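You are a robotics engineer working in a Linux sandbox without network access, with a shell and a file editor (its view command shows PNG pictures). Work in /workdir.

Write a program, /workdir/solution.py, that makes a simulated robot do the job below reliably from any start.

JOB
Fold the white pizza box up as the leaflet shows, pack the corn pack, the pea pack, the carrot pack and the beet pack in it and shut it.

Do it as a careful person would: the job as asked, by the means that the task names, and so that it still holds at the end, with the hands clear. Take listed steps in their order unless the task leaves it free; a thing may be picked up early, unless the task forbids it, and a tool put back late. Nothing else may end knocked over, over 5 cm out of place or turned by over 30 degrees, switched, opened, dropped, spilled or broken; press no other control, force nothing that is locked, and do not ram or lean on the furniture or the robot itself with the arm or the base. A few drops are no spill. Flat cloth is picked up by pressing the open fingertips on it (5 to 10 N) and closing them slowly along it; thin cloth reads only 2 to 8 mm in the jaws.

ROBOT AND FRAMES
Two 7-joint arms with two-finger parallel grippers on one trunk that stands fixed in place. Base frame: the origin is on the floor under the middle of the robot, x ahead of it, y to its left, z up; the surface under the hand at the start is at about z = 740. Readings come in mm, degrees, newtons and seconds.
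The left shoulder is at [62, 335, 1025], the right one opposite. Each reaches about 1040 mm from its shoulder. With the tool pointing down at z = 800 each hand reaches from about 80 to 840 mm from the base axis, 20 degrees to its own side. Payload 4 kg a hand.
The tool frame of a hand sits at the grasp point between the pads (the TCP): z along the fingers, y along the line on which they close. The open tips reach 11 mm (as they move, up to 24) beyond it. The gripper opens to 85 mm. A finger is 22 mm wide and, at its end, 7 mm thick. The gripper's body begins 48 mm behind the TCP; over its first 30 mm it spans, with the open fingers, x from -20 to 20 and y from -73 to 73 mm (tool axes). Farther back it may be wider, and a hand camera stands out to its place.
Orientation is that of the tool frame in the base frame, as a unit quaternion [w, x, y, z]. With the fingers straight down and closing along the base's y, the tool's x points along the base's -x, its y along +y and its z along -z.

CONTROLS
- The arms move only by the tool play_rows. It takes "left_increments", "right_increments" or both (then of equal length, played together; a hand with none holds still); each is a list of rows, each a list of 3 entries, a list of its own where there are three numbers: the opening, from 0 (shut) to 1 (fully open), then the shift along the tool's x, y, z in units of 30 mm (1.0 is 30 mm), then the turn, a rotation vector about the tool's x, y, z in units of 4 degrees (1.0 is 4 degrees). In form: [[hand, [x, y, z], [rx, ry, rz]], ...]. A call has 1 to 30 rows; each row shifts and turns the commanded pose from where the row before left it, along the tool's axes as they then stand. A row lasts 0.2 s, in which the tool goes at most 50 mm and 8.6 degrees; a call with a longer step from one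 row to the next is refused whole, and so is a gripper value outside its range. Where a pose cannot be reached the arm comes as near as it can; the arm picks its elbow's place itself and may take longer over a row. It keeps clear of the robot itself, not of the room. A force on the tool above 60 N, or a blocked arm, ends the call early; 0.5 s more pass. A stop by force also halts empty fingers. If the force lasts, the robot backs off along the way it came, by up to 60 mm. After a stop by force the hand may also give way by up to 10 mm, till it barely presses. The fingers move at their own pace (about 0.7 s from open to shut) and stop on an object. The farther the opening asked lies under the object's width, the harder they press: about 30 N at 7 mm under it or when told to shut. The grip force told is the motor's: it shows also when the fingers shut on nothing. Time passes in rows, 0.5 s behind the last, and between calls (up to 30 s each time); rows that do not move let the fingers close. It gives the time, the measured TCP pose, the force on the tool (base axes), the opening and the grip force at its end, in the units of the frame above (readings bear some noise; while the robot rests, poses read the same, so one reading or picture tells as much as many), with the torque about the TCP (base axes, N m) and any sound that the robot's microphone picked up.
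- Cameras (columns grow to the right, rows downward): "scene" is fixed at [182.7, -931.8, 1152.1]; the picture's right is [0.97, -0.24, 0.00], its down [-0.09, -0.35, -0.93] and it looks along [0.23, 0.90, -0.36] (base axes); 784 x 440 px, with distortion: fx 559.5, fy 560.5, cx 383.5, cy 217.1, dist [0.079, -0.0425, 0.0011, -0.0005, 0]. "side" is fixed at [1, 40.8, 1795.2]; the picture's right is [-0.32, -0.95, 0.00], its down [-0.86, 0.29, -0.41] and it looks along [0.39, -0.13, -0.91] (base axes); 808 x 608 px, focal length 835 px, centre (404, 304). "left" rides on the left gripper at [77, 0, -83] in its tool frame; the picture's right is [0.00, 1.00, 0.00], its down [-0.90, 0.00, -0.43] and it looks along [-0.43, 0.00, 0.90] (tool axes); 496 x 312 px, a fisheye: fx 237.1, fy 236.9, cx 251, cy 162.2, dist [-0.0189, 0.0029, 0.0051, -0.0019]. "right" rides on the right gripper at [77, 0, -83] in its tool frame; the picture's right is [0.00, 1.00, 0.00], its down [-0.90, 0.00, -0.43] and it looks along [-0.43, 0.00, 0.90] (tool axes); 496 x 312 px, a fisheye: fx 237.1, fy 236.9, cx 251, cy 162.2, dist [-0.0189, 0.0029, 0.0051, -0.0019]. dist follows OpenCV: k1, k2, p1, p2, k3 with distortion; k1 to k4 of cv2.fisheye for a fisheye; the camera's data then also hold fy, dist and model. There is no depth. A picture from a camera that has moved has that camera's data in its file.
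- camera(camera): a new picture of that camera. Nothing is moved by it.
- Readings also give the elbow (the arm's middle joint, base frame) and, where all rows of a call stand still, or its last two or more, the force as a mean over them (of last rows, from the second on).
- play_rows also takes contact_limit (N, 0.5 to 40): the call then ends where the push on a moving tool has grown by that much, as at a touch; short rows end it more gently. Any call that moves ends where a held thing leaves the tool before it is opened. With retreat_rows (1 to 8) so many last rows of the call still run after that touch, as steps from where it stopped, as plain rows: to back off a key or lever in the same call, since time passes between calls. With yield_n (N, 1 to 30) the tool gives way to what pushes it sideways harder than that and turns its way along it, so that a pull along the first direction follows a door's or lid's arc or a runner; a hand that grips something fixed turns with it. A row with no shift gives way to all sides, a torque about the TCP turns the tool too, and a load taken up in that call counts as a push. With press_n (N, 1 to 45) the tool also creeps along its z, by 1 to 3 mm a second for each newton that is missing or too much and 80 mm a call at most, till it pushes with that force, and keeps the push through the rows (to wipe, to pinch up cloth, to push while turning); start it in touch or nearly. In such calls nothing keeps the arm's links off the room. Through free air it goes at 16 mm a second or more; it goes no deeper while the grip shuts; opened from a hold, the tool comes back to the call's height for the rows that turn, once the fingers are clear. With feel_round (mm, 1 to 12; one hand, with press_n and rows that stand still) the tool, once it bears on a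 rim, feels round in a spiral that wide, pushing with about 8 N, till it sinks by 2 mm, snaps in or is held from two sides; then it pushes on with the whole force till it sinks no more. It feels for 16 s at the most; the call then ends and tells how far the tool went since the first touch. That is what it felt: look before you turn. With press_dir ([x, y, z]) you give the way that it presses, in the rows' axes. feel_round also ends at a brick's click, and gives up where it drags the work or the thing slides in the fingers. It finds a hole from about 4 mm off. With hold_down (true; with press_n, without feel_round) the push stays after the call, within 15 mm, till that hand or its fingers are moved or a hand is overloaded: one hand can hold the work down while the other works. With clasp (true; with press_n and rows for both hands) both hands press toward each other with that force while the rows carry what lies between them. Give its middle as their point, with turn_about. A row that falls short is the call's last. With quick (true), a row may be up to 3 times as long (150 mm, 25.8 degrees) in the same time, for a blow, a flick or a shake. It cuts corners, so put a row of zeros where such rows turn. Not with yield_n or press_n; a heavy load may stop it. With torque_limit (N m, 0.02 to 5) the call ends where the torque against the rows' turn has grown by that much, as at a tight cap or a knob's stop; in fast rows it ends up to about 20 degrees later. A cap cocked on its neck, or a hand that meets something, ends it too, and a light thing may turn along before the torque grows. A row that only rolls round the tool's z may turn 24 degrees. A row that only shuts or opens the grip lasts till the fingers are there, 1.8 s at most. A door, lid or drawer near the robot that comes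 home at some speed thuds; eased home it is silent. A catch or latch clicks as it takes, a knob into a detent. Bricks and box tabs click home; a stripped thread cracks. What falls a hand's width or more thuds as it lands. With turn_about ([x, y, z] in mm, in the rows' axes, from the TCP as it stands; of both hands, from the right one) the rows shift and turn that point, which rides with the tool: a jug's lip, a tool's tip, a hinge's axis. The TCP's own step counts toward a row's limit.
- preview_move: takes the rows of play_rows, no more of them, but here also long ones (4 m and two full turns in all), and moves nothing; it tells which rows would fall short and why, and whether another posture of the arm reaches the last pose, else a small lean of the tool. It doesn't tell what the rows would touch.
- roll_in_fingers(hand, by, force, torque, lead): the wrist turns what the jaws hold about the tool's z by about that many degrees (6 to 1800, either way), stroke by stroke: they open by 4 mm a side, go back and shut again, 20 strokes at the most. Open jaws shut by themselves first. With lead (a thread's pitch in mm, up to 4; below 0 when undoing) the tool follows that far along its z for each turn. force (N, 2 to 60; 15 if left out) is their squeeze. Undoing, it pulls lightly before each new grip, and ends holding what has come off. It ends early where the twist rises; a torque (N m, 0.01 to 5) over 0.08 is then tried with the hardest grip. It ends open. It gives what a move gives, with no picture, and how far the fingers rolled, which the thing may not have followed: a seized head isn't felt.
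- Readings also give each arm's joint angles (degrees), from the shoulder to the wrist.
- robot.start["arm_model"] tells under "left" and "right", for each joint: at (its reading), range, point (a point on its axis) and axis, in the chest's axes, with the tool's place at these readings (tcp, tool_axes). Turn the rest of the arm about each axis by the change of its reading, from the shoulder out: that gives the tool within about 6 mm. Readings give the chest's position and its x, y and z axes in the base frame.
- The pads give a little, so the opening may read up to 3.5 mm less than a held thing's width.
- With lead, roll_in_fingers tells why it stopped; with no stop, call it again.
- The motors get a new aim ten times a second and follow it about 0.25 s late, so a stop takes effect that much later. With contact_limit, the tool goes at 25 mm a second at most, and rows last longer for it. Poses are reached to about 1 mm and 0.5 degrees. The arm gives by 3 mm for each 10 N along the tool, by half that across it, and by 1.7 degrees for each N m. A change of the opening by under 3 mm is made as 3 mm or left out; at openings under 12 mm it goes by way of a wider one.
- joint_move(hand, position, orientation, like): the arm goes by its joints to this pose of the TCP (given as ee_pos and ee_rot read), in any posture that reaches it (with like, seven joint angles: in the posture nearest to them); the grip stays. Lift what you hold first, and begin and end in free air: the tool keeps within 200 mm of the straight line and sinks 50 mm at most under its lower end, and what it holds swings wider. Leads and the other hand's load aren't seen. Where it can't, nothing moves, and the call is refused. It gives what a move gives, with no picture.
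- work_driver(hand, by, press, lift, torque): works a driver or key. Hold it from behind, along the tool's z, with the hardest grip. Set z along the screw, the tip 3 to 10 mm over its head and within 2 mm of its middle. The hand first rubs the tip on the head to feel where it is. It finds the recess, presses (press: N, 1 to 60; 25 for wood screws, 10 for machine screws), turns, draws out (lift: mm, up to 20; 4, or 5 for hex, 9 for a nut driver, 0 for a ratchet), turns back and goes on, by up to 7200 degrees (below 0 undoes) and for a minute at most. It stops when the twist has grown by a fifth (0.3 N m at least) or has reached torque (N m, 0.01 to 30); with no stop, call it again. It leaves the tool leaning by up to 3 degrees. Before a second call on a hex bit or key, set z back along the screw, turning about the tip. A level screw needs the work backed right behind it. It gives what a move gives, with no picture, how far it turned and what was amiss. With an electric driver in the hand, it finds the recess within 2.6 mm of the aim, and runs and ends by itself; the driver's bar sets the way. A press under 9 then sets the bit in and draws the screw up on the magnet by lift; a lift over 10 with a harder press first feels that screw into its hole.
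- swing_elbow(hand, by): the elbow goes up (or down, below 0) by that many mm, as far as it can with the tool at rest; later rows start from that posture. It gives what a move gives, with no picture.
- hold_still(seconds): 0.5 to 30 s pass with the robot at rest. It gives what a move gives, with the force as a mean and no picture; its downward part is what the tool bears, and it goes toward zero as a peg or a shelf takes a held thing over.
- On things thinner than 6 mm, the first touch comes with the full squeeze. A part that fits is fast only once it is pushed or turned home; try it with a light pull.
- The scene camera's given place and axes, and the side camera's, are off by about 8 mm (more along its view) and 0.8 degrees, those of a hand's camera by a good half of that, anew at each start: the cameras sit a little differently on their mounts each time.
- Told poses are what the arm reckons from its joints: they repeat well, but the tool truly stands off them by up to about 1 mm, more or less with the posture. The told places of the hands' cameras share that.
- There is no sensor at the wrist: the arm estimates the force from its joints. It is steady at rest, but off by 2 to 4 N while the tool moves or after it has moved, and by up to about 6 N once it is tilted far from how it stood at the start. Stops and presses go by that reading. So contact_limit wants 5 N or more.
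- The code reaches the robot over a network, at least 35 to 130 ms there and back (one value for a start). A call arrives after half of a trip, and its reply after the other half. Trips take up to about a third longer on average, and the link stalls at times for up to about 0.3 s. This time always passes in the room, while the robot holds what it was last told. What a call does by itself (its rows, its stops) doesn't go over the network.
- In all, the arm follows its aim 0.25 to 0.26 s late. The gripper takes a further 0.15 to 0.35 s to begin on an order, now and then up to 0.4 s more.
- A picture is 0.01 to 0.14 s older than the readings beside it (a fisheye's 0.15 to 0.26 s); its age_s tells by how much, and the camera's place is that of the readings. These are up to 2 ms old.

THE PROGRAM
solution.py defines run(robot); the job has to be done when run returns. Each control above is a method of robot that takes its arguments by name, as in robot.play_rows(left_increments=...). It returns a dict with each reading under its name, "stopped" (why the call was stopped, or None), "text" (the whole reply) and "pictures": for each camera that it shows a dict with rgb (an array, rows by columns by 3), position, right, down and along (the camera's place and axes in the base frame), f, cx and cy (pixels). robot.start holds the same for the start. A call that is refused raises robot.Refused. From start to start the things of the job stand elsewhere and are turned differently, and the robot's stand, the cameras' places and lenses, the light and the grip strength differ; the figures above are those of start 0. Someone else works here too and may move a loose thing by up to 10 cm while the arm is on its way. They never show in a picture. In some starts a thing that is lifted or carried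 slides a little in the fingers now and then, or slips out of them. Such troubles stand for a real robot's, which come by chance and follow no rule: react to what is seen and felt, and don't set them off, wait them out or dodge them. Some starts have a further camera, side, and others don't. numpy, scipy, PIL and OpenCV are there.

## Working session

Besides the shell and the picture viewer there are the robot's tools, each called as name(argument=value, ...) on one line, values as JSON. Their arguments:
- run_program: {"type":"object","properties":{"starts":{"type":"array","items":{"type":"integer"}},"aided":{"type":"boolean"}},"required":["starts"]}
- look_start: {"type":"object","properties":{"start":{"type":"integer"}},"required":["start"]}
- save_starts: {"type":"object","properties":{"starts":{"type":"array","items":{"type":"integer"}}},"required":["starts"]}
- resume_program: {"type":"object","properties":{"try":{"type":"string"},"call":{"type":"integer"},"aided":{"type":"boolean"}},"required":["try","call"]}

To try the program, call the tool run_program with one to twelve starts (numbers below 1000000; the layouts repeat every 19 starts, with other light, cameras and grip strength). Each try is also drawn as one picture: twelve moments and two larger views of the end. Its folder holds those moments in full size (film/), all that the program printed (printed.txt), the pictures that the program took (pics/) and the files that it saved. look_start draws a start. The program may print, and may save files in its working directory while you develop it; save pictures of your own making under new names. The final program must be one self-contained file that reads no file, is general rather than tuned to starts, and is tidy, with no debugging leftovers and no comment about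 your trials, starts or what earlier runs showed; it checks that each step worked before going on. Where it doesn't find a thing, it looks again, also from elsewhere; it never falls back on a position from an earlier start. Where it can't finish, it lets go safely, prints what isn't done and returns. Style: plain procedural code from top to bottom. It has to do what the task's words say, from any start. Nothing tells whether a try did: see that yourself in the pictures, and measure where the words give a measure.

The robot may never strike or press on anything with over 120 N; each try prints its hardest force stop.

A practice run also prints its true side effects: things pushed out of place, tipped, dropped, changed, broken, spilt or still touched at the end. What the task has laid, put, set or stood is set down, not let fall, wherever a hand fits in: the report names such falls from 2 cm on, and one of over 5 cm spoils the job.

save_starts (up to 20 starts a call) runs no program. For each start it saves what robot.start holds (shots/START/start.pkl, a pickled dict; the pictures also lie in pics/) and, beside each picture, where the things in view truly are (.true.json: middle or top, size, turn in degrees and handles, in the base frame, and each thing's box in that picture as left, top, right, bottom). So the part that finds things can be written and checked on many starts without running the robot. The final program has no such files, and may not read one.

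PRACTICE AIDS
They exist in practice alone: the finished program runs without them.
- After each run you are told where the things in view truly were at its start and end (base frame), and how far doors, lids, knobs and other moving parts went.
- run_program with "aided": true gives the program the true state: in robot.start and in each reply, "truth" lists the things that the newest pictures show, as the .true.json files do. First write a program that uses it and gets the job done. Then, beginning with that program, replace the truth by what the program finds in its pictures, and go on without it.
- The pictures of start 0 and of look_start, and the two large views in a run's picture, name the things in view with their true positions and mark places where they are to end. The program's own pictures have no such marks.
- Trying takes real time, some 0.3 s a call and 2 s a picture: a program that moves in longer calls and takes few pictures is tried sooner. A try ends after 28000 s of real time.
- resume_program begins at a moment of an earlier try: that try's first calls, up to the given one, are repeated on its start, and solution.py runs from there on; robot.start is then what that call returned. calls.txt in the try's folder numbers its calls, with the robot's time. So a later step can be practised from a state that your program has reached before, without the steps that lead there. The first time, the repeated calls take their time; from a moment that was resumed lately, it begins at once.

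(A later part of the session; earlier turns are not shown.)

```bash
cd /workdir && sed -n 1,420p dev/p3_steps.py
```

```text
# ---------------------------------------------------------------- getting ready

def survey_pose(hand, heading, height, lean=0):
    side = np.array([*polar(1, heading), 0])
    middle = from_box(75 * V)[1] + (160 if hand == 'left' else -160)
    return Pose([420, middle, TABLE + height] - 15 * side, tool(side, -side, lean), 85)


def overview():
    """Takes both hands high over the table and returns what all cameras see from there."""
    for hand in HANDS:
        position, rotation, opening = state.command[hand]
        inboard = np.clip(position, [0, -450, TABLE + 260], [450, 260, 2000])
        go(hand, Pose(np.r_[position[:2], inboard[2]], rotation, opening), Pose(inboard, rotation, opening))
    rightward = state.command['right'].position[1] > survey_pose('right', 0, 0).position[1]
    for hand in HANDS[::-1] if rightward else HANDS:
        swing(hand, survey_pose(hand, 0, 280, 12), UPRIGHT[hand])
    play({hand: [state.command[hand]._replace(opening=85)] for hand in HANDS})
    return look(*CAMERAS)


def survey():
    """Finds the flat blank, and from several views of it the true mount of each camera."""
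    for _ in range(3):
        state.mounts = dict.fromkeys(CAMERAS, np.zeros(6))
        pictures = overview()
        box = search_box(pictures, state.box, np.inf, 180)
        for view in ((-85, 150), (0, 130, 20), (80, 150)):
            play({hand: path(hand, [survey_pose(hand, *view)]) for hand in HANDS}, rest=2)
            pictures += look(*HANDS)
        box, mounts, misses = fit_box(pictures, box, cameras=CAMERAS, spans=(20, 10, 5, 3))
        if np.sum(misses < 1) > 800 and all(fits(picture, box, mounts[picture['camera']]) for picture in pictures):
            state.box, state.mounts = box, mounts
            return
    raise Trouble('the blank is not to be found')


def rock_onto_base():
    """Takes the box that has stayed lying on its back by one side and sets it down on its base."""
    def at(tip, opening, height=30):
        return place(turn(U, -tip) @ [81.5, -90, height] + 86.6 * V, tool(V, V, tip - 25), opening)

    locate('back wall')
    tipped = state.box['back wall']
    travel({'left': at(tipped, 40)}, height=200)
    grip('left', 0)
    go('left', at(tipped / 2, 0), at(0, 0), twist_step=3)
    grip('left', 40)
    go('left', at(0, 40, 130), rest=2)
    locate()
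    if state.box['down'] != 'base':
        raise Trouble('the box still lies on its back')


def drag(points):
    """With the hands on their points of the box, turns it and then shifts it: done apart, both slip less."""
    middle = np.mean(list(points.values()), axis=0)
    stations = [dict(zip('xy', from_box(middle) - turn(Z, yaw) @ middle), yaw=yaw)
                for yaw in np.linspace(state.box['yaw'], state.spot['yaw'], 4)]
    poses = {hand: [] for hand in points}
    for station in [*stations, state.spot]:
        state.box = state.box | station
        for hand, point in points.items():
            poses[hand].append(place(point, tool(-U), 0))
    play({hand: path(hand, poses[hand], step=8, twist_step=4) for hand in points})


def slide_box():
    """Slides the box to the free spot that was chosen, where both hands can work on it."""
    upright = tool(-U)
    for _ in range(8):
        if state.locked:
            grips = {'left': ([0, -83.3, 28], 40)}
        else:
            grips = {'left': ([0, -45, 0], 0), 'right': ([np.clip(from_box(240 * V)[0] - 400, -55, 0), 240, 0], 0)}
        if distance(state.box, state.spot) < 10:
            return
        travel({hand: place(point + 110 * Z, upright, opening) for hand, (point, opening) in grips.items()})
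        if locate() > 12 or distance(state.box, state.spot) < 10:
            continue
        for height, step in ((10, 45), (-2, 5)):
            play({hand: path(hand, [place(point + height * Z, upright, opening)], step)
                  for hand, (point, opening) in grips.items()})
        grip('left', 0)
        drag({hand: point - 2 * Z for hand, (point, _) in grips.items()})
        grip('left', grips['left'][1])
        travel({hand: shifted(hand, 110 * Z) for hand in grips}, height=0)
        locate()
    if distance(state.box, state.spot) > 30:
        raise Trouble('the box cannot be slid to its working place')


# ---------------------------------------------------------------- folding

def check_place(*creases):
    if locate(*creases) > 25 or distance(state.box, state.spot) > 45:
        raise Trouble('the box has been moved')


def hold(hand, u, v, push, brace=0):
    """Holds the card down with the shut fingers of one hand, leaning away from the other hand.

    A raised lid is taken down to the table, which rocks the box onto its back, and kept there hand over hand.
    """
    away = -1 if hand == 'left' else 1
    other = 'right' if hand == 'left' else 'left'

    def at(height, slope=0):
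        return place([u, *polar(v - 86.6, slope) + (86.6, height)], tool(V, away * V, 25), 0, (11 * away, 0))

    slope = 0
    if state.box['down'] == 'base':
        slope = state.box['back wall']
        travel({other: place([0, v - 205 * away, 130], tool(V), 85)})
    travel({hand: at(100, slope)})
    check_place()
    travel({hand: at(8, slope)}, height=0)
    if slope:
        go(hand, at(8, slope / 2), at(8), step=12, rest=2)
        state.box.update({'down': 'lid', 'back wall': slope - 5})
    go(hand, at(-4), step=6)
    press(hand, push)
    if brace:
        go(hand, shifted(hand, brace * U))


def tries(hand, view, name, least):
    """Counts the tries at a crease, until the cameras show that it stays bent by `least`."""
    for count in range(6):
        travel({hand: view}, height=105)
        if locate(name) > 15:
            raise Trouble('the box has been moved')
        if state.box[name] >= least:
            return
        if count < 5:
            yield count
    raise Trouble(f'the {name} does not stay folded')


def crease_poses(hinge, out):
    """Poses of a hand whose outer finger works across a crease, by that fingertip's place from the crease."""
    def at(spot, tilt, opening=85):
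        return place_finger(hinge + spot[0] * out + spot[1] * Z, tool(V if out[0] else -U, out, tilt), opening, out)
    return at


def pry(hand, at, out, length, push):
    """Presses a finger's pad against the edge of a flat panel and lifts it by friction. Tells if it came up."""
    travel({hand: at((length + 7, 10), 3)}, height=105)
    travel({hand: at((length + 7, 4), 3)}, height=0)
    idle = force(hand) @ out
    radius = length - 0.6 * push
    go(hand, at((length + 7, -2), 3), at((radius, -2), 3), step=4)
    missing = push - (force(hand) @ out - idle)
    if missing > 1.5:
        radius -= 0.6 * missing
        go(hand, at((radius, -2), 3), step=4)
    for angles, step in (((6, 12, 18), 2), ((24, 30, 36), 2), ((42, 48, 54), 4)):
        go(hand, *[at(polar(radius - min(3, a / 6), a), max(3, a / 3 - 3)) for a in angles], step=step)
    return force(hand) @ out - idle > 3


def fold_up(hand, name, v, peak, least):
    """Bends a side or a wing well past upright, so that it springs back to about upright."""
    piece = PANELS[name]
    at = crease_poses(piece.hinge * piece.out + v * V, piece.out)
    radius = piece.length - 9
    for count in tries(hand, place(65 * piece.out + [0, v, 115], tool(V), 85), name, least):
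        if state.box[name] > 25:
            travel({hand: at((piece.length + 7, 15), 15)}, height=105)
        elif not pry(hand, at, piece.out, piece.length, 12 + count):
            continue
        go(hand, at(polar(radius - 5, 60), 22), at(polar(radius - 6, 73), 20), step=6)
        state.box[name] = 70
        locate()
        go(hand, at(polar(radius + 2, 72), 15), step=8)
        grip(hand, 24)
        go(hand, *[at(polar(radius, a), 20, 24) for a in np.linspace(120, peak, 5)], step=8)
        call('hold_still', seconds=10)
        go(hand, *[at(polar(radius, a), 10, 24) for a in (130, 110, 90, 70)], at((18, 75), 10, 24), step=15)


def turn_ear_in(hand, side, end):
    """Sweeps an ear round its upright crease, low down where it does not tip the side over."""
    s, e = (1 if side == 'near' else -1), (1 if end == 'back' else -1)

    def at(angle, height=None):
        cos, sin = polar(1, angle)
        radius, gap = np.interp(angle, [30, 90], [50, 44]), CARD / 2 + 7 * abs(cos) + 11 * abs(sin)
        lean = np.interp(angle, [-30, 15], [12, 0]) if (side, end) == ('near', 'back') else 0
        return place([s * (84 - radius * sin + gap * cos), e * (83 + radius * cos + gap * sin),
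                      height or np.interp(angle, [30, 90], [11, 22])], tool(V, -V, lean), 0)

    for _ in tries(hand, place([60 * s, 90 * e, 105], tool(V), 0), f'{side} {end} ear', 76):
        travel({hand: at(-30)}, height=105)
        go(hand, *map(at, (-15, 0, 15, 30, 45, *np.linspace(60, 158, 7))), step=12, rest=10)
        go(hand, *map(at, np.linspace(158, 75, 4)), at(75, 80), step=20)


def square_side(hand, side):
    """Pushes a side upright again after the work on its ears has pulled it outward."""
    s = 1 if side == 'near' else -1
    travel({hand: place([115 * s, -30, 30], tool(V), 0)}, height=105)
    go(hand, place([91 * s, -30, 30], tool(V), 0), step=8, rest=3)
    go(hand, place([110 * s, -30, 30], tool(V), 0), step=8)


def fold_sides():
    hold('right', -12, 40, 45, brace=3)
    fold_up('left', 'near side', -30, 146, 72)
    hold('left', 12, -35, 45, brace=-3)
    fold_up('right', 'far side', 35, 146, 72)


def fold_back_ears():
    hold('left', 0, -35, 30)
    for side in ('far', 'near'):
        turn_ear_in('right', side, 'back')


def fold_front_ears():
    hold('right', 0, 35, 30)
    for side in ('far', 'near'):
        turn_ear_in('left', side, 'front')
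        square_side('left', side)


def raise_front_wall():
    """Bends the inner wall until its edge stands off the table, then lifts the whole wall by that edge."""
    at, lift = crease_poses(-141 * V, -V), crease_poses(-86.7 * V, -V)
    for count in tries('left', place([0, -150, 130], tool(-U), 85), 'front wall', 25):
        if not pry('left', at, -V, 49.5, 8 + count):
            continue
        go('left', at(polar(48, 45), 10), at(polar(48, 30), 10), at((58, 12), 15), at((56, 2), 20), step=12)
        arc = [lift(spot, 20) for spot in ((86, 2), (81, 19), (72, 36), (50, 61), (26, 74), (0, 78), (-14, 77))]
        go('left', *arc, step=10, rest=10)
        go('left', *arc[5:2:-1], lift((80, 60), 20), lift((85, 110), 5), step=20)
        state.box['inner wall'] = 14


def roll_inner_wall():
    """With the front wall between the fingers, rolls the inner wall over the ears and down inside."""
    def at(v, z, tilt, opening=46):
        return place_finger([-50, v, z], tool(-U, -V, tilt), opening, V)

    swing('left', at(-175, 130, 45), LEANING)
    go('left', at(-175, 66, 45), rest=3)
    go('left', at(-135, 66, 45), at(-100, 78, 45), at(-66, 79, 45), step=12)
    go('left', at(-56, 73, 45), at(-51.5, 62, 40), at(-51, 50, 35), step=5, twist_step=3)
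    for pose in ((-53.5, 39, 20, 37), (-60, 33, 8, 28), (-74, 28, 0, 18), (-78.3, 22, 0, 10)):
        go('left', at(*pose), step=5, twist_step=3)
    if width('left') > 12:
        # The tabs have caught on the base short of their slots; a small lift lets them slide on.
        rolled, caught = state.command['left'], measured('left')
        go('left', rolled._replace(position=np.r_[rolled.position[:2], caught.position[2] + 4]), step=2, rest=3)
        go('left', rolled, step=2)


def press_tabs_home():
    """While the left hand keeps the rolled wall together, the right one presses it down into its slots."""
    def at(height):
        return place([62, -79, height], tool(V, V, 22), 0)

    travel({'right': at(70)}, height=100)
    go('right', at(54), step=6)
    for push in (35, 45, 50):
        # The pinch brings the tabs over their slots, but it also brakes the wall until it is let go.
        press('right', 20)
        grip('left', 0, rest=2)
        press('right', push)
        grip('left', 16, rest=8)
        if state.clicks >= 2:
            break
    press('right', 48)
    call('hold_still', seconds=2)
    go('right', at(80))
    grip('left', 40, rest=2)
    travel({'right': place([0, 130, 130], tool(V), 85)})
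    go('left', place([-50, -83, 120], tool(-U), 40))
    swing('left', place([0, -83, 130], tool(-U), 40), UPRIGHT['left'])


def fold_front_wall():
    hold('right', 0, 35, 30)
    raise_front_wall()
    roll_inner_wall()
    press_tabs_home()
    if not state.clicks:
        raise Trouble('the tabs of the front wall have not clicked home')
    state.box.update(dict.fromkeys(TRAY, 89.5))
    state.locked = True


def under_lid(wall, lid, along):
    """The point `along` the lid's outer face, with back wall and lid bent by these angles."""
    return np.r_[0, (86.6, 0) + polar(50.4, wall) + polar(along, wall + lid)]


def raise_back_wall(seconds):
    """Pushes back wall and lid upright. If they lie too low for that, the box is first tipped forward."""
    def on_wall(opening, height=28, tip=0):
        return place(turn(U, tip) @ [0, 4.8, height] - 88.1 * V, tool(-U, -V, tip), opening)

    def under(wall, lid, along):
        return place(under_lid(wall, lid, along), tool(V, V, np.interp(wall, [60, 90], [50, 35])), 0, (-11, 0))

    travel({'left': on_wall(40, 130), 'right': place([0, 320, 250], tool(-U), 85)})
    check_place('back wall')
    travel({'left': on_wall(40, 38)}, height=0)
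    go('left', on_wall(40, 29), step=5)
    grip('left', 0)
    travel({'right': under(10, 8, 260)}, height=200)
    tip = 20 if state.box['back wall'] < 20 else 0
    go('left', on_wall(0, tip=tip), twist_step=3)
    go('right', under(10, 5, 155), step=20)
    go('left', on_wall(0), twist_step=3)
    stroke = ((18, 12, 145), (30, 15, 145), (48, 15, 130), (64, 14, 90), (78, 10, 60), (89, 8, 40))
    go('right', *[under(*bend) for bend in stroke], step=20)
    call('hold_still', seconds=seconds)
    go('right', under(70, 8, 70), under(50, 8, 130), under(30, 5, 145), under(15, 0, 155), under(15, 0, 260), step=30)
    grip('left', 40)
    travel({'left': on_wall(40, 130), 'right': place([0, 320, 250], tool(-U), 85)}, height=200)
    check_place('back wall')
    if state.box['back wall'] < 15:
        raise Trouble('the back wall has not come up')


def fold_flap():
    """Leaves the flap short of square: its spring against the front wall is what keeps the lid shut."""
    piece = PANELS['flap']
    at = crease_poses(piece.hinge * V - 35 * U, V)
    for count in tries('right', place([-35, 330, 115], tool(-U), 85), 'flap', 45):
        if state.box['flap'] > 25:
            travel({'right': at((piece.length + 7, 10), 15)}, height=105)
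        elif not pry('right', at, V, piece.length, 12 + count):
            continue
        go('right', at(polar(29, 62), 20), *[at(polar(33, a), 15) for a in (75, 85, 100)], step=8)
        call('hold_still', seconds=5)
        go('right', *[at(polar(33, a), 30) for a in (80, 60, 40)], at((45, 70), 20), step=12)


def fold_wings_and_flap():
    hold('right', -15, 280, 45, brace=3)
    fold_up('left', 'near wing', 208, 160, 87)
    hold('left', 25, 178, 45, brace=-3)
    fold_up('right', 'far wing', 255, 160, 87)
    fold_flap()


# ---------------------------------------------------------------- packing and shutting

def over_pack(pack, height, opening):
    """The left hand across a pack's narrow side, with its tips `height` over the pack's underside.

    Close to the shoulder the hand leans outward, as the elbow does not fold far enough to keep it upright.
    """
    outward = (pack.top - LEFT_SHOULDER) * [1, 1, 0]
    lean = max(0, 255 - np.linalg.norm(outward)) / 6
    rotation = tool([*polar(1, wrap(pack.yaw + 90, 180)), 0], outward, lean)
    return Pose(pack.top + (height - PACK[2]) * Z - tip_reach(PACK[0]) * rotation[:, 2], rotation, opening)


def take_pack(name):
    for height in (75, 110, 140):
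        pack = seek_pack(name)
        travel({'left': over_pack(pack, height, 66)}, height=100)
        pack = refine_pack(look('left')[0], pack)
        if pack:
            break
    else:
        raise Trouble(f'the {name} is not where it seemed to be')
    travel({'left': over_pack(pack, 30, 66)}, height=0)
    go('left', over_pack(pack, 5, 66), step=5, contact_limit=8)
    grip('left', PACK[0] - 4)
    if abs(width('left') - PACK[0]) > 3:
        raise Trouble(f'the {name} is not between the fingers')


def lies_in_place(name):
    u, v = SLOTS[name]
    slot = SimpleNamespace(top=from_box([u, v, CARD + PACK[2]]), yaw=state.box['yaw'] + 90)
    for beside in (20, 80):
        travel({'left': place([u + beside, v, 110], tool(-U), 85)}, height=0)
        pack = refine_pack(look('left')[0], slot)
        if pack and abs(pack.top - slot.top).max() < 6 and abs(pack.yaw - slot.yaw) < 8:
            return True
    return False


def put_pack_in(name):
    u, v = SLOTS[name]

    def at(height):
        # In the front row the inner finger first has to get past the pack behind it.
        forward = 4 if v < 0 and height > 15 else 0
        return place([u, v - forward, height], tool(-U), PACK[0])._replace(opening=PACK[0] - 4)

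    take_pack(name)
    for _ in range(4):
        travel({'left': at(75)}, height=95)
        if width('left') < PACK[0] - 3:
            raise Trouble(f'the {name} has slipped out')
        if locate() < 10:
            go('left', at(70), at(18), at(15), at(10.5), step=5, contact_limit=8)
            if measured('left').position[2] < at(20).position[2]:
                break
    else:
        raise Trouble(f'the {name} does not get down to its place')
    grip('left', PACK[0] + 6)
    go('left', shifted('left', 65 * Z), step=15)
    if not lies_in_place(name):
        raise Trouble(f'the {name} does not lie in its place')


def shut_lid():
    """The right hand's two fingers bring back wall and lid over, and the left hand tucks the flap in."""
    def lead(v, z, lean):
        return place_finger([0, v, z], tool(-U, -V, lean), 0, V, back=True)
```

```bash
cd /workdir && sed -n 420,512p dev/p3_steps.py; cat dev/dbg.py; cat rs lg rv
```

```text
        return place_finger([0, v, z], tool(-U, -V, lean), 0, V, back=True)

    def fork(v, z, lean, side):
        return place_finger([0, v, z], tool(-U, V, lean), 85, side)

    travel({'left': place([0, -130, 130], tool(-U), 0)})
    swing('left', lead(-125, 130, 40), LEANING)
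    travel({'right': place([0, 320, 250], tool(-U), 85)})
    travel({'left': lead(-15, 110, 40)})
    check_place()
    go('right', place([0, 390, 200], tool(-U), 85))
    go('left', lead(-115, 100, 40), lead(-110, 44, 48))
    go('left', lead(-89, 44, 48), step=10)
    travel({'right': fork(320, 66, 38, -V)}, height=130)
    go('right', *[fork(*under_lid(wall, 0, 145)[1:], 38, -V) for wall in (20, 32, 44, 56)], step=20)
    go('right', fork(120, 66, 38, -V), fork(80, 66, 36, -V), step=12)
    go('right', fork(57, 76, 34, -V), fork(34, 81, 32, -V), fork(88, 38, 31, V), step=10)
    sprung_back = state.box = state.box | {'back wall': 56, 'lid': 50, 'flap': 64}
    go('left', lead(-120, 44, 48), lead(-125, 105, 25), lead(-98, 103, 25), step=20)
    go('left', lead(-88, 93, 25), lead(-78, 88, 25), lead(-66, 88, 25), step=5)
    leans = np.arange(30, 12, -1)
    play({'left': [lead(np.interp(lean, [13, 18], [-82, -66]), np.interp(lean, [20, 31], [60, 88]), 25) for lean in leans],
          'right': [fork(88, 38, lean, V) for lean in leans]})
    go('left', lead(-100, 64, 25), lead(-100, 95, 20), lead(-55, 95, 20), step=15)
    go('left', lead(-55, 52, 20), step=6, rest=15, contact_limit=25)
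    go('right', fork(110, 45, 15, V), fork(160, 130, 10, V), step=15)
    go('left', lead(-55, 95, 20), lead(-130, 130, 30), step=15)
    state.box = sprung_back | {'back wall': 88, 'lid': 93, 'flap': 87}
    locate('lid', pictures=overview())
    if state.box['back wall'] + state.box['lid'] < 176:
        state.box = sprung_back
        raise Trouble('the lid does not stay down')


# ---------------------------------------------------------------- the job

def let_go():
    """Sets down a pack that is still held, frees the card and draws both hands back."""
    if PACK[0] - 3 < width('left') and state.command['left'].opening == PACK[0] - 4:
        go('left', shifted('left', (TABLE + 28 - state.command['left'].position[2]) * Z), step=5, contact_limit=6)
    for hand in HANDS:
        if width(hand) > state.command[hand].opening + 1.5:
            grip(hand, min(85, width(hand) + 15))
    for hand in sorted(HANDS, key=lambda hand: -state.command[hand].position[2]):
        position, rotation, opening = state.command[hand]
        back = max(0, TABLE + 200 - position[2])
        go(hand, Pose(position - back * rotation[:, 2], rotation, opening), step=8)


def do_step(work, preferred, afresh):
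    """Does one step. After a mishap it looks at the whole table again and starts that step over."""
    for attempt in range(4):
        try:
            if attempt or afresh or state.box['down'] != 'base':
                let_go()
                pictures = overview()
                locate(pictures=pictures)
                state.spot = choose_spot(pictures, preferred)
                if state.box['down'] != 'base':
                    rock_onto_base()
                slide_box()
            return work()
        except (Trouble, state.robot.Refused) as trouble:
            print('Setback:', trouble)
    raise Trouble('it went wrong again and again')


def run(robot):
    state.robot, state.reading = robot, robot.start
    state.command, state.clicks, state.locked = {}, 0, False
    state.command = {hand: measured(hand) for hand in HANDS}
    blank_spot, tray_spot, lid_spot = (dict(x=x, y=y, yaw=180) for x, y in ((420, -130), (430, -120), (420, -45)))
    state.box = dict.fromkeys(PANELS, 0) | blank_spot | {'down': 'base'}
    steps = [('fold the sides up', fold_sides, blank_spot),
             ('turn the back ears in', fold_back_ears, tray_spot),
             ('turn the front ears in', fold_front_ears, tray_spot),
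             ('fold and lock the front wall', fold_front_wall, tray_spot),
             ('fold the back wall up', partial(raise_back_wall, 0.5), lid_spot),
             ('fold the wings and the flap', fold_wings_and_flap, lid_spot),
             ('stand the lid up', partial(raise_back_wall, 20), lid_spot),
             *[(f'pack the {name}', partial(put_pack_in, name), lid_spot) for name in SLOTS],
             ('shut the lid', shut_lid, lid_spot)]
    try:
        survey()
        last_spot = None
        while steps:
            _, work, spot = steps[0]
            do_step(work, spot, afresh=spot is not last_spot)
            last_spot = steps.pop(0)[2]
        print('The box is folded, packed and shut.')
    except (Trouble, robot.Refused) as trouble:
        print(f'Giving up: {trouble}. Not done:', ', '.join(step[0] for step in steps))
    let_go()


# ================= DEV ONLY
import builtins, pickle, sys, time
np.set_printoptions(suppress=True, precision=1, linewidth=200)
D = SimpleNamespace(T={}, looks=[], npic=0, ncall=0, old={}, last=[], fn='')
SHORT = {'far side': 'left side', 'near side': 'right side', 'far front ear': 'left front ear', 'near front ear': 'right front ear', 'far back ear': 'left back ear', 'near back ear': 'right back ear', 'front wall': 'front wall', 'wall top': 'wall top', 'inner wall': 'inner wall', 'back wall': 'back wall', 'lid': 'lid', 'far wing': 'left lid wing', 'near wing': 'right lid wing', 'flap': 'lid flap'}
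AB = {n: ''.join(w[0] for w in n.split()).upper() for n in SHORT} | {'front wall': 'FRW', 'flap': 'FLAP', 'lid': 'LID'}
def log(*a):
    with open('log.txt', 'a') as f: builtins.print(*a, file=f)
def print(*a):
    builtins.print(*a); log('##', *a)
def absorb(r):
    for t in r.get('truth') or []: D.T[t['name'].replace('white pizza box', 'box')] = dict(t, n=D.ncall)
def true_box():
    if 'box' not in D.T: return None
    b = D.T['box']
    return dict(base=0, down='lid' if b.get('tilt', 0) > 15 else 'base', x=b['centre'][0], y=b['centre'][1] + 86.6 * (1 - np.cos(np.radians(b.get('tilt', 0)))), yaw=b['yaw'] % 360, **{n: D.T.get('box ' + t, {}).get('now', 0) for n, t in SHORT.items()})
def tru():
    b = true_box()
    if not b: return ''
    now = {AB[n]: round(b[n]) for n in SHORT}; now['box'] = '%d,%d/%d/t%d' % (b['x'], b['y'], b['yaw'], D.T['box'].get('tilt', 0))
    for n in SLOTS:
        if n in D.T and 'shut' not in D.fn: now[n[:4]] = '%d,%d,%d/%d/%d' % (*D.T[n]['centre'], D.T[n]['yaw'], D.T[n].get('tilt', 0))
    t = ' '.join('%s=%s' % (k, v) for k, v in now.items() if D.old.get(k, 0) != v); D.old = now
    return t
_call = call
def call(control, **kw):
    if not D.ncall: absorb(state.robot.start)
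    D.ncall += 1
    r = _call(control, **kw); absorb(r)
    with open('states.pkl', 'ab') as f: pickle.dump((D.ncall, {k: ({h: tuple(p) for h, p in v.items()} if k == 'command' else v) for k, v in vars(state).items() if k not in ('robot', 'reading')}), f)
    if control == 'camera':
        D.last.append(D.npic); D.npic += 1; return r
    f = sys._getframe(1)
    while f.f_code.co_name in ('play', 'go', 'grip', 'travel', 'swing', 'press'): f = f.f_back
    D.fn = f.f_code.co_name
    fm = lambda v: ','.join('%.0f' % x for x in v)
    s = ''
    for h in HANDS:
        if h + '_increments' in kw or kw.get('hand') == h:
            m = measured(h)
            s += ' %s tip %s F %s w%.1f' % (h[0].upper(), fm(to_box(m.position + m.rotation[:, 2] * tip_reach(width(h)))), fm(force(h)), width(h))
            if control == 'joint_move': s += ' q ' + fm(r[h + '_joint angles'])
    if r['left_elbow'][1] > 370: s += ' ELBOW %d' % r['left_elbow'][1]
    log('%d %.0fs %s:%d' % (D.ncall, r['clock'], f.f_code.co_name, f.f_lineno - f.f_code.co_firstlineno) + s, tru(), *re.findall('heard:.*', r['text']), ('STOP ' + r['stopped'][:90]) if r.get('stopped') else '', *re.findall('out of reach.*', r['text']))
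    return r
def keep(kind, **kw):
    D.looks.append(dict(kind=kind, call=D.ncall, pics=D.last[-3:], truth=true_box(), T={k: v for k, v in D.T.items() if 'pack' in k}, age={n: D.ncall - D.T.get('box ' + t, {}).get('n', 0) for n, t in SHORT.items()}, mounts=dict(state.mounts), locked=state.locked, spot=getattr(state, 'spot', None), **kw))
    pickle.dump(D.looks, open('looks.pkl', 'wb'))
_locate = globals().get('locate'); _find_pack = refine_pack
def locate(*names, pictures=None):
    pictures = pictures or look(*CAMERAS)
    before = dict(state.box); t0 = time.process_time()
    keep('box', names=names, before=before)
    t = true_box()
    if _locate:
        moved = _locate(*names, pictures=pictures)
    else:
        state.box = t; moved = distance(before, t)
    b = D.looks[-1]['after'] = dict(state.box)
    err = ' err %.1f,%.1f/%.1f ' % (b['x'] - t['x'], b['y'] - t['y'], b['yaw'] - t['yaw']) + ' '.join('%s%+.0f' % (AB[n], b[n] - t[n]) for n in SHORT if abs(b[n] - t[n]) > 4 and D.looks[-1]['age'][n] < 4) if t else ''
    log('  LOOK %d %.1f,%.1f/%.1f moved %.1f' % (len(D.looks) - 1, b['x'], b['y'], b['yaw'], moved), *['%s:%.0f' % (AB[n], b[n]) for n in names], err, 'ONBACK' * (b['down'] == 'lid'), '(%.1fs)' % (time.process_time() - t0), tru())
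    return moved
_seek = seek_pack
def seek_pack(name):
    D.name = name; return _seek(name)
def refine_pack(picture, near, *a):
    name = D.name
    keep('pack', name=name, before=dict(state.box), near=(near, *a))
    p = _find_pack(picture, near, *a); t = D.T.get(name)
    log('  PACK %d' % (len(D.looks) - 1), name, p and '%.1f,%.1f/%d s%.2f' % (*p.top[:2], p.yaw, p.score), p and t and 'err %.1f,%.1f/%.0f' % (*(p.top - t['centre'])[:2], wrap(p.yaw - t['yaw'], 180)), tru())
    return p
_choose = choose_spot
def choose_spot(*a):
    s = _choose(*a); log('  SPOT', s['x'], s['y'], 'mounts', *state.mounts.values()); return s
#!/usr/bin/env python3
# ./rs RUN CALL 'code' : builds solution.py that resumes with the program's state of that call
import sys,pickle,os,subprocess,textwrap
run,n,code=sys.argv[1],int(sys.argv[2]),sys.argv[3]
p=f'/workdir/runs/{run}/'
if os.path.exists(p+'states.pkl'):
    f=open(p+'states.pkl','rb')
    while True:
        k,st=pickle.load(f)
        if k==n: break
else:
    l=[l for l in pickle.load(open(p+'looks.pkl','rb')) if l['call']<=n and 'after' in l][-1]
    st=dict(box=l['after'],mounts=l['mounts'],locked=l['locked'],spot=l['spot'],clicks=0,command={})
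st['box'].setdefault('down','base')
open('/workdir/dev/_rs.py','w').write(f'''
_run = run
def run(robot):
    vars(state).update(pickle.loads({pickle.dumps(st)!r}))
    D.ncall = {n}; absorb(robot.start)
    state.robot, state.reading = robot, robot.start
    state.command = {{h: Pose(*p) for h, p in state.command.items()}}
    if 'left_ee_pos' not in state.reading: call('hold_still', seconds=0.5)
    state.command = state.command or {{h: measured(h) for h in HANDS}}
'''+textwrap.indent(code,'    ')+'\n')
subprocess.run(['/workdir/mk','_rs.py'])
#!/bin/bash
# ./lg START [grep-pattern]  -> log of last run on that start
cd /workdir/runs; grep -E "${2:-.}" $(ls -d *_start$1 | tail -1)/log.txt | cut -c1-200
#!/usr/bin/env python3
import sys,glob,re,collections
for pre in sys.argv[1:]:
  for f in sorted(glob.glob(f'/workdir/runs/{pre}*/log.txt')):
    L=open(f).read().splitlines(); out=[]; cnt=collections.defaultdict(list); 
    for i,l in enumerate(L):
        m=re.match(r'  LOOK (\d+) \S+ moved (\S+) ?(\w+:\S+)? +err (\S+),(\S+)/(\S+)',l)
        if m:
            if m[3]: k,v=m[3].split(':'); cnt[k].append(v)
            if max(abs(float(m[4])),abs(float(m[5])),2*abs(float(m[6])))>2.5: out.append('L%s err %s,%s/%s'%(m[1],m[4],m[5],m[6]))
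            if m[3] and (e:=re.search(r' %s([+-]\d+)'%k,l)) and abs(int(e[1]))>5: out.append('L%s %s%s'%(m[1],k,e[1]))
        m=re.match(r'  PACK (\d+) (\w+) pack (None|\S+ s(\S+))',l)
        if m and (not m[4] or float(m[4])<0.74): out.append('P%s %s %s'%(m[1],m[2],m[4]))
        if 'out of reach' in l: out.append(' '.join(l.split()[:3])+' REACH')
    el=[int(x) for x in re.findall(r'ELBOW (\d+)','\n'.join(L))]
    print(f.split('/')[-2],'drags',sum('drag:' in l for l in L),'elbow',max(el,default=0),*['%s:%s'%(k,','.join(v)) for k,v in cnt.items() if len(v)>2+(k=='BW')],'|','; '.join(out))
```

```bash
cd /workdir && cat dev/p2_vision.py dev/p2b_track.py; ls; ls runs 2>/dev/null | tail -20
```

```text
# ---------------------------------------------------------------- pictures

GRID = 4.0
GRID_X, GRID_Y = np.meshgrid(np.arange(60, 900, GRID), np.arange(-760, 560, GRID))


def project(picture, points):
    """Pixels of base-frame points; points behind the camera land far outside the picture."""
    x, y, z = np.moveaxis((points - picture['position']) @ picture['axes'], -1, 0)
    k = picture.get('dist')
    if picture.get('model') == 'fisheye':
        radius = np.hypot(x, y) + 1e-9
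        t = np.arctan2(radius, z)
        t2 = np.minimum(t, 1.3) ** 2
        scale = t * (1 + t2 * (k[0] + t2 * (k[1] + t2 * (k[2] + t2 * k[3])))) / radius
        a, b = x * scale, y * scale
    else:
        a, b = x / np.maximum(z, 1), y / np.maximum(z, 1)
        if k is not None:
            r2 = np.minimum(a * a + b * b, 1)
            scale = 1 + r2 * (k[0] + r2 * (k[1] + r2 * k[4]))
            a, b = (a * scale + 2 * k[2] * a * b + k[3] * (r2 + 2 * a * a),
                    b * scale + 2 * k[3] * a * b + k[2] * (r2 + 2 * b * b))
    return np.stack([picture['f'] * a + picture['cx'], picture.get('fy', picture['f']) * b + picture['cy']], -1)


def sample(image, pixels):
    """The image's values at the pixels; zero outside it."""
    maps = pixels.reshape(-1, *pixels.shape[-2:]).astype(np.float32)
    values = cv2.remap(np.asarray(image, np.float32), maps[..., 0], maps[..., 1], cv2.INTER_LINEAR)
    return values.reshape(pixels.shape[:-1] + image.shape[2:])


def tint(rgb):
    """High for wood and for the card's brown cut edges, low for the card's white faces."""
    return np.log((rgb[..., 0] + 8) / (rgb[..., 2] + 8))


def prepare(raw):
    """The picture with masks of wood and card, and with a whiteness that is nil on wood in any light."""
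    rgb = cv2.GaussianBlur(np.asarray(raw['rgb'], np.float32), (0, 0), 0.6)
    wood = (tint(rgb) > 0.6) & (rgb[..., 0] > 55)
    red, green, blue = np.median(rgb[wood], axis=0) if wood.any() else (150, 100, 60)
    card = (abs(tint(rgb) - 0.2) < 0.25) & (rgb[..., 0] > 0.9 * green)
    layers = np.dstack([tint(rgb), rgb[..., 2] - rgb[..., 0] * blue / red]).astype(np.float32)
    return dict(raw, rgb=rgb, wood=wood, card=card, layers=layers, wood_tint=tint(np.array([red, green, blue])),
                position=np.array(raw['position'], float), axes=np.column_stack([raw['right'], raw['down'], raw['along']]))


def remount(picture, error):
    """The picture with its camera shifted by error[:3] and turned by error[3:], in the camera's axes."""
    return dict(picture, position=picture['position'] + picture['axes'] @ error[:3],
                axes=picture['axes'] @ Rotation.from_rotvec(np.radians(error[3:])).as_matrix())


def table_map(picture, image):
    """The image laid out on the grid that covers the table."""
    return sample(image, project(picture, np.dstack([GRID_X, GRID_Y, np.full_like(GRID_X, TABLE)])))


def fill(shape, outlines):
    mask = np.zeros(shape[:2], np.uint8)
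    for outline in outlines:
        cv2.fillPoly(mask, [np.round(np.clip(outline, -2000, 2000) * 8).astype(np.int32)], 1, shift=3)
    return mask


def grow(mask, cells):
    disc = cv2.getStructuringElement(cv2.MORPH_ELLIPSE, (2 * abs(cells) + 1,) * 2)
    return (cv2.dilate if cells > 0 else cv2.erode)(mask.astype(np.uint8), disc)


# ---------------------------------------------------------------- finding the box

def outlines(box):
    return [PANELS[name].rim @ rotation.T + shift for name, (rotation, shift) in panel_frames(box).items()]


def silhouette(picture, box):
    return fill(picture['rgb'].shape, [project(picture, outline) for outline in outlines(box)])


def search_box(pictures, box, reach, swivel):
    """The place, within `reach` and `swivel` of the box's, where its shape best covers card and is ringed by wood."""
    maps = [table_map(picture, picture['card'].astype(float) - picture['wood']) for picture in pictures]
    best = (-np.inf, box)
    for yaw in box['yaw'] + np.arange(-swivel, swivel + 1, 4):
        score = np.where(np.hypot(GRID_X - box['x'], GRID_Y - box['y']) < reach, 0, -np.inf)
        for picture, seen in zip(pictures, maps):
            eye = picture['position']
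            shadows = [eye + (points - eye) * (eye[2] - TABLE) / np.maximum(eye[2] - points[:, 2:], 20)
                       for points in outlines(dict(box, yaw=yaw))]
            shape = fill((201, 201), [(points[:, :2] - [box['x'], box['y']]) / GRID + 100 for points in shadows])
            score = score + cv2.filter2D(seen, -1, 3.0 * shape - 2.0 * grow(shape, 5), borderType=cv2.BORDER_CONSTANT)
        cell = np.unravel_index(np.argmax(score), score.shape)
        if score[cell] > best[0]:
            best = (score[cell], dict(box, x=GRID_X[cell], y=GRID_Y[cell], yaw=yaw))
    return best[1]


def rim_points(frames, eye):
    """Points round all panels, on the faces turned toward the eye."""
    return np.vstack([PANELS[name].rim @ rotation.T + shift + np.sign((eye - shift) @ rotation[:, 2]) * rotation[:, 2] * CARD / 2
                      for name, (rotation, shift) in frames.items()])


def covered(frames, eye, points, beyond):
    """Whether the line from the eye to each point, drawn on by the share `beyond`, goes through card."""
    hit = np.zeros(len(points), bool)
    for name, (rotation, shift) in frames.items():
        start, rays = (eye - shift) @ rotation, (points - eye) @ rotation
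        share = (np.sign(start[2]) * CARD / 2 - start[2]) / (rays[:, 2] + 1e-9)
        spots = start + share[:, None] * rays
        piece = PANELS[name]
        inside = np.all(spots @ piece.bounds[:, :3].T <= piece.bounds[:, 3], axis=1)
        hit |= inside & (share > 0) & (share < 1 + beyond)
    return hit


def match_edges(picture, box, span):
    """Pairs rim points with steps from white card to wood or to a brown cut edge, within `span` pixels.

    Returns the points' numbers, the steps' pixels and the directions across them.
    """
    frames, eye = panel_frames(box), picture['position']
    points = rim_points(frames, eye)
    out = np.vstack([PANELS[name].normals @ rotation.T for name, (rotation, _) in frames.items()])
    along = np.vstack([PANELS[name].tangents @ rotation.T for name, (rotation, _) in frames.items()])
    cut_shows = CUT & (np.sum(out * (eye - points), axis=1) > 0.4 * np.linalg.norm(eye - points, axis=1))
    bare_behind = ~covered(frames, eye, points + 4 * out, 9)
    chosen = np.flatnonzero((cut_shows | bare_behind) & ~covered(frames, eye, points, -0.004))
    pixels, beside, outside = (project(picture, (points + by)[chosen]) for by in (0, along, out))
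    across = (beside - pixels)[:, ::-1] * [1, -1]
    across *= (np.sign(np.sum(across * (outside - pixels), axis=1)) / (np.linalg.norm(across, axis=1) + 1e-9))[:, None]

    steps = np.arange(-span - 2, span + 2.1, 0.5)
    brown, white = np.moveaxis(sample(picture['layers'], pixels[:, None] + steps[:, None] * across[:, None]), -1, 0)
    likely = ((brown[:, 8:] > np.maximum(brown[:, :-8] + 0.14, 0.4)) & (brown[:, :-8] < 0.6)
              & (white[:, :-8] > np.maximum(1.6 * white[:, 8:], 15)))
    fall = np.maximum(white[:, 3:-5] - white[:, 5:-3], 0)
    peak = np.argmax(fall * likely / (1 + (steps[4:-4] / span) ** 2), axis=1)
    weights = fall ** 2 * (abs(np.arange(fall.shape[1]) - peak[:, None]) <= 3) + 1e-9
    offsets = weights @ steps[4:-4] / weights.sum(axis=1)
    found = (fall * likely).max(axis=1) > 4
    return chosen[found], (pixels + offsets[:, None] * across)[found], across[found]


def fit_box(pictures, box, loose=(), cameras=(), spans=(12, 5, 3)):
    """Fits the box's place, the creases named in `loose` and the mounts of `cameras` to the outline seen.

    Returns the box, the mounts' errors and how far each matched rim point lies off its edge (pixels).
    """
    names = ['x', 'y', 'yaw', *loose]
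    freedom = np.array([50, 50, 20] + [10] * len(loose) + [5, 5, 5, 0.7, 0.7, 0.7] * len(cameras))

    def changed(change):
        errors = dict(zip(cameras, change[len(names):].reshape(-1, 6)))
        views = [remount(p, errors[p['camera']]) if p['camera'] in errors else p for p in pictures]
        return dict(box, **{name: box[name] + by for name, by in zip(names, change)}), errors, views

    def misses(change, matches):
        trial, _, views = changed(change)
        frames = panel_frames(trial)
        return np.concatenate([np.sum((project(view, rim_points(frames, view['position'])[chosen]) - edge) * across, axis=1)
                               for view, (chosen, edge, across) in zip(views, matches)] + [change / freedom])

    change = np.zeros(len(freedom))
    for span in spans:
        trial, _, views = changed(change)
        matches = [match_edges(view, trial, span) for view in views]
        fit = least_squares(misses, change, args=(matches,), loss='cauchy', f_scale=span / 4, max_nfev=12)
        change = fit.x
    return *changed(change)[:2], abs(fit.fun[:-len(freedom)])


def fits(picture, box, error=np.zeros(6)):
    """Whether the picture shows hardly any wood where the box should be.

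    Faces that look down are left out, as the light off the table tints them brown.
    """
    picture = remount(picture, error)
    tinted = [project(picture, outline) for outline, (rotation, shift) in zip(outlines(box), panel_frames(box).values())
              if rotation[2, 2] * np.sign((picture['position'] - shift) @ rotation[:, 2]) < -0.2]
    inside = grow(silhouette(picture, box), -3) > grow(fill(picture['rgb'].shape, tinted), 3)
    return np.sum(grow(picture['wood'], -2)[inside]) <= 0.03 * inside.sum() + 20


def distance(box, other):
    """About how far the box's parts lie from where they would at the other place."""
    return np.hypot(box['x'] - other['x'], box['y'] - other['y']) + 2.5 * abs(wrap(box['yaw'] - other['yaw']))


def look(*cameras):
    return [dict(remount(prepare(call('camera', camera=name)['pictures'][name]), state.mounts[name]), camera=name)
            for name in cameras]


def support(pictures, box, span=3):
    """How much of the edges in the pictures lies on the box's rims."""
    return sum(len(np.unique(match_edges(picture, box, span)[1] // 6, axis=0)) for picture in pictures)


def follow_box(pictures, box, creases):
    """The box fitted to the pictures from a first guess; the named creases may stand at any angle."""
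    springy = ('back wall', 'lid', 'flap') if state.locked else ('near side', 'far side')
    loose = sorted({*creases, *(name for name in springy if box[name] > 8 and box['down'] == 'base')})
    for spans in ((16, 6), (6, 3)):
        for name in creases:
            box = max((box | {name: angle} for angle in range(-4, 112, 4)), key=partial(support, pictures, span=spans[1]))
        box = fit_box(pictures, box, loose, spans=spans)[0]
    return box


def find_box(pictures, expected, creases):
    """The box as the pictures show it; if it is not quite where expected, the table round there is searched too."""
    box = follow_box(pictures, expected, creases)
    if distance(box, expected) > 8 or not all(fits(picture, box) for picture in pictures):
        found = search_box(pictures, expected | {name: box[name] for name in creases}, 130, 40)
        guesses = [found | {'x': found['x'] + x, 'y': found['y'] + y}
                   for x, y in ((0, 0), (15, 0), (-15, 0), (0, 25), (0, -25))]
        other = max((follow_box(pictures, guess, ()) for guess in guesses), key=partial(support, pictures))
        if support(pictures, other) > 1.05 * support(pictures, box):
            box = follow_box(pictures, other, creases)
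    return box


def locate(*creases, pictures=None):
    """Finds the box again and measures the named creases. Returns how far the box has moved."""
    pictures = pictures or look(*CAMERAS)
    before = state.box
    box = max((find_box(pictures, before | {'down': down}, creases) for down in {before['down'], 'base'}),
              key=partial(support, pictures))
    if support(pictures, box) < 80:
        raise Trouble('the box does not look as it should')
    state.box = box
    return distance(box, before)


def choose_spot(pictures, preferred):
    """The place near the preferred one that leaves the most bare table round the box."""
    left, right, scene = (table_map(picture, picture['wood'] | grow(silhouette(picture, state.box), 3)) > 0.5
                          for picture in pictures)
    # The scene camera also sees the table's wooden front, which must not count as part of its top.
    taken = grow(grow((left | right | grow(scene, -7)) == 0, -2), 2).astype(np.float32)
    shape = fill((241, 241), [points[:, :2] / GRID + 120
                              for points in outlines(dict(state.box, x=0, y=0, yaw=preferred['yaw']))])
    weights = sum(weight * grow(shape, cells) for cells, weight in ((2, 3.0), (5, 3.0), (8, 0.3)))
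    cost = cv2.filter2D(taken, -1, weights) + np.hypot(GRID_X - preferred['x'], GRID_Y - preferred['y'])
    cell = np.unravel_index(np.argmin(cost), cost.shape)
    return dict(preferred, x=GRID_X[cell], y=GRID_Y[cell])


# ---------------------------------------------------------------- finding the packs

# Each vegetable's red, green and blue as shares of its white label's.
COLOURS = {'corn pack': (0.84, 0.75, 0.52), 'pea pack': (0.55, 0.64, 0.50),
           'carrot pack': (0.73, 0.50, 0.42), 'beet pack': (0.48, 0.38, 0.44)}


def hue(shares):
    red, green, blue = np.moveaxis(np.log(shares), -1, 0)
    vector = np.stack([red, 2 * (green - red), blue - red], -1)
    return vector / (np.linalg.norm(vector, axis=-1, keepdims=True) + 1e-9)


def match_label(picture, name, centre, yaw, reach, cell):
    """The best place within `reach` of `centre` for a white label across the named pack, or across any."""
    def axis(half):
        return cell * np.arange(-(half // cell), half // cell + 1)

    def mean(image, area):
        return cv2.filter2D(image, -1, area / area.sum())

    def strip(first, last):
        return mean(flat, np.outer((axis(50) - first) * (axis(50) - last) <= 0, np.ones_like(axis(19))))[likely]

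    grid = axis(reach + 50)
    points = np.dstack(np.meshgrid(grid, grid, 0)) @ turn(Z, yaw).T + centre
    flat = sample(picture['rgb'], project(picture, points)) + 1
    label = np.outer(np.clip(4.5 - abs(axis(26)) / 2, 0, 1), np.clip(9.5 - abs(axis(21)) / 2, 0, 1))
    white, whole = mean(flat, label), np.ones_like(label)
    blue = cv2.morphologyEx(flat[..., 2], cv2.MORPH_CLOSE, np.ones((int(4 // cell) | 1,) * 2))
    spread = np.sqrt(abs(mean(blue ** 2, whole) - mean(blue, whole) ** 2) + 25)
    score = (mean(blue, label) - mean(blue, 1 - label)) * label.std() / spread
    score -= 4 * np.maximum(picture['wood_tint'] - 0.7 - tint(white), 0)
    score *= np.outer(abs(grid) <= reach, abs(grid) <= reach)
    likely = score > 0.4
    for end in (1, -1) if name else ():
        # Each end has this vegetable's colour rather than another's, and that colour stops with the pack.
        colour, beyond = strip(12 * end, 26 * end), strip(44 * end, 50 * end)
        seen = hue(colour / white[likely])
        nearest = np.max(seen @ hue(list(COLOURS.values())).T, axis=1, initial=0.96)
        score[likely] -= 8 * (nearest - seen @ hue(COLOURS[name]))
        score[likely] -= 3 * np.maximum(0.08 - np.ptp(np.log(colour / beyond), axis=1), 0)
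    best = np.unravel_index(np.argmax(score), score.shape)
    return SimpleNamespace(score=score[best], top=points[best], yaw=yaw)


def refine_pack(picture, pack, name=None, least=0.5):
    """The middle of the pack's top and the heading of its narrow side; None if it is not about there."""
    pack = max((match_label(picture, name, pack.top, pack.yaw + by, 10, 0.7) for by in range(-12, 13)),
               key=lambda match: match.score)
    return pack if pack.score > least else None


def find_pack(picture, name, least):
    centre = [*picture['position'][:2], TABLE + CARD + PACK[2]]
    pack = max((match_label(picture, name, centre, yaw, 270, 3) for yaw in range(0, 180, 10)),
               key=lambda match: match.score)
    return refine_pack(picture, pack, name, least)


def seek_pack(name):
    """Looks for the pack from one place after another, first on the side away from the lid."""
    for height, least in ((210, 0.7), (260, 0.6)):
        for x, y in ((410, 200), (340, 230), (400, 50), (460, 260), (400, -80)):
            travel({'left': Pose(np.array([x, y, TABLE + height]), tool(U, -U, 5), 85)}, height=150)
            pack = find_pack(look('left')[0], name, least)
            if pack:
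                return pack
    raise Trouble(f'the {name} is not to be seen')
a.png
b.png
dev
lg
m_scene.png
m_side.png
mk
mont.py
ortho.py
pics
rs
runs
rv
sc
shots
solution.py
start0
tr.py
042_start16
043_start112
043_start113
043_start114
043_start115
043_start116
043_start117
044_start114
045_start114
046_start114
047_start114
048_start114
049_start118
049_start119
049_start120
049_start121
049_start123
049_start125
049_start128
050_start125
```

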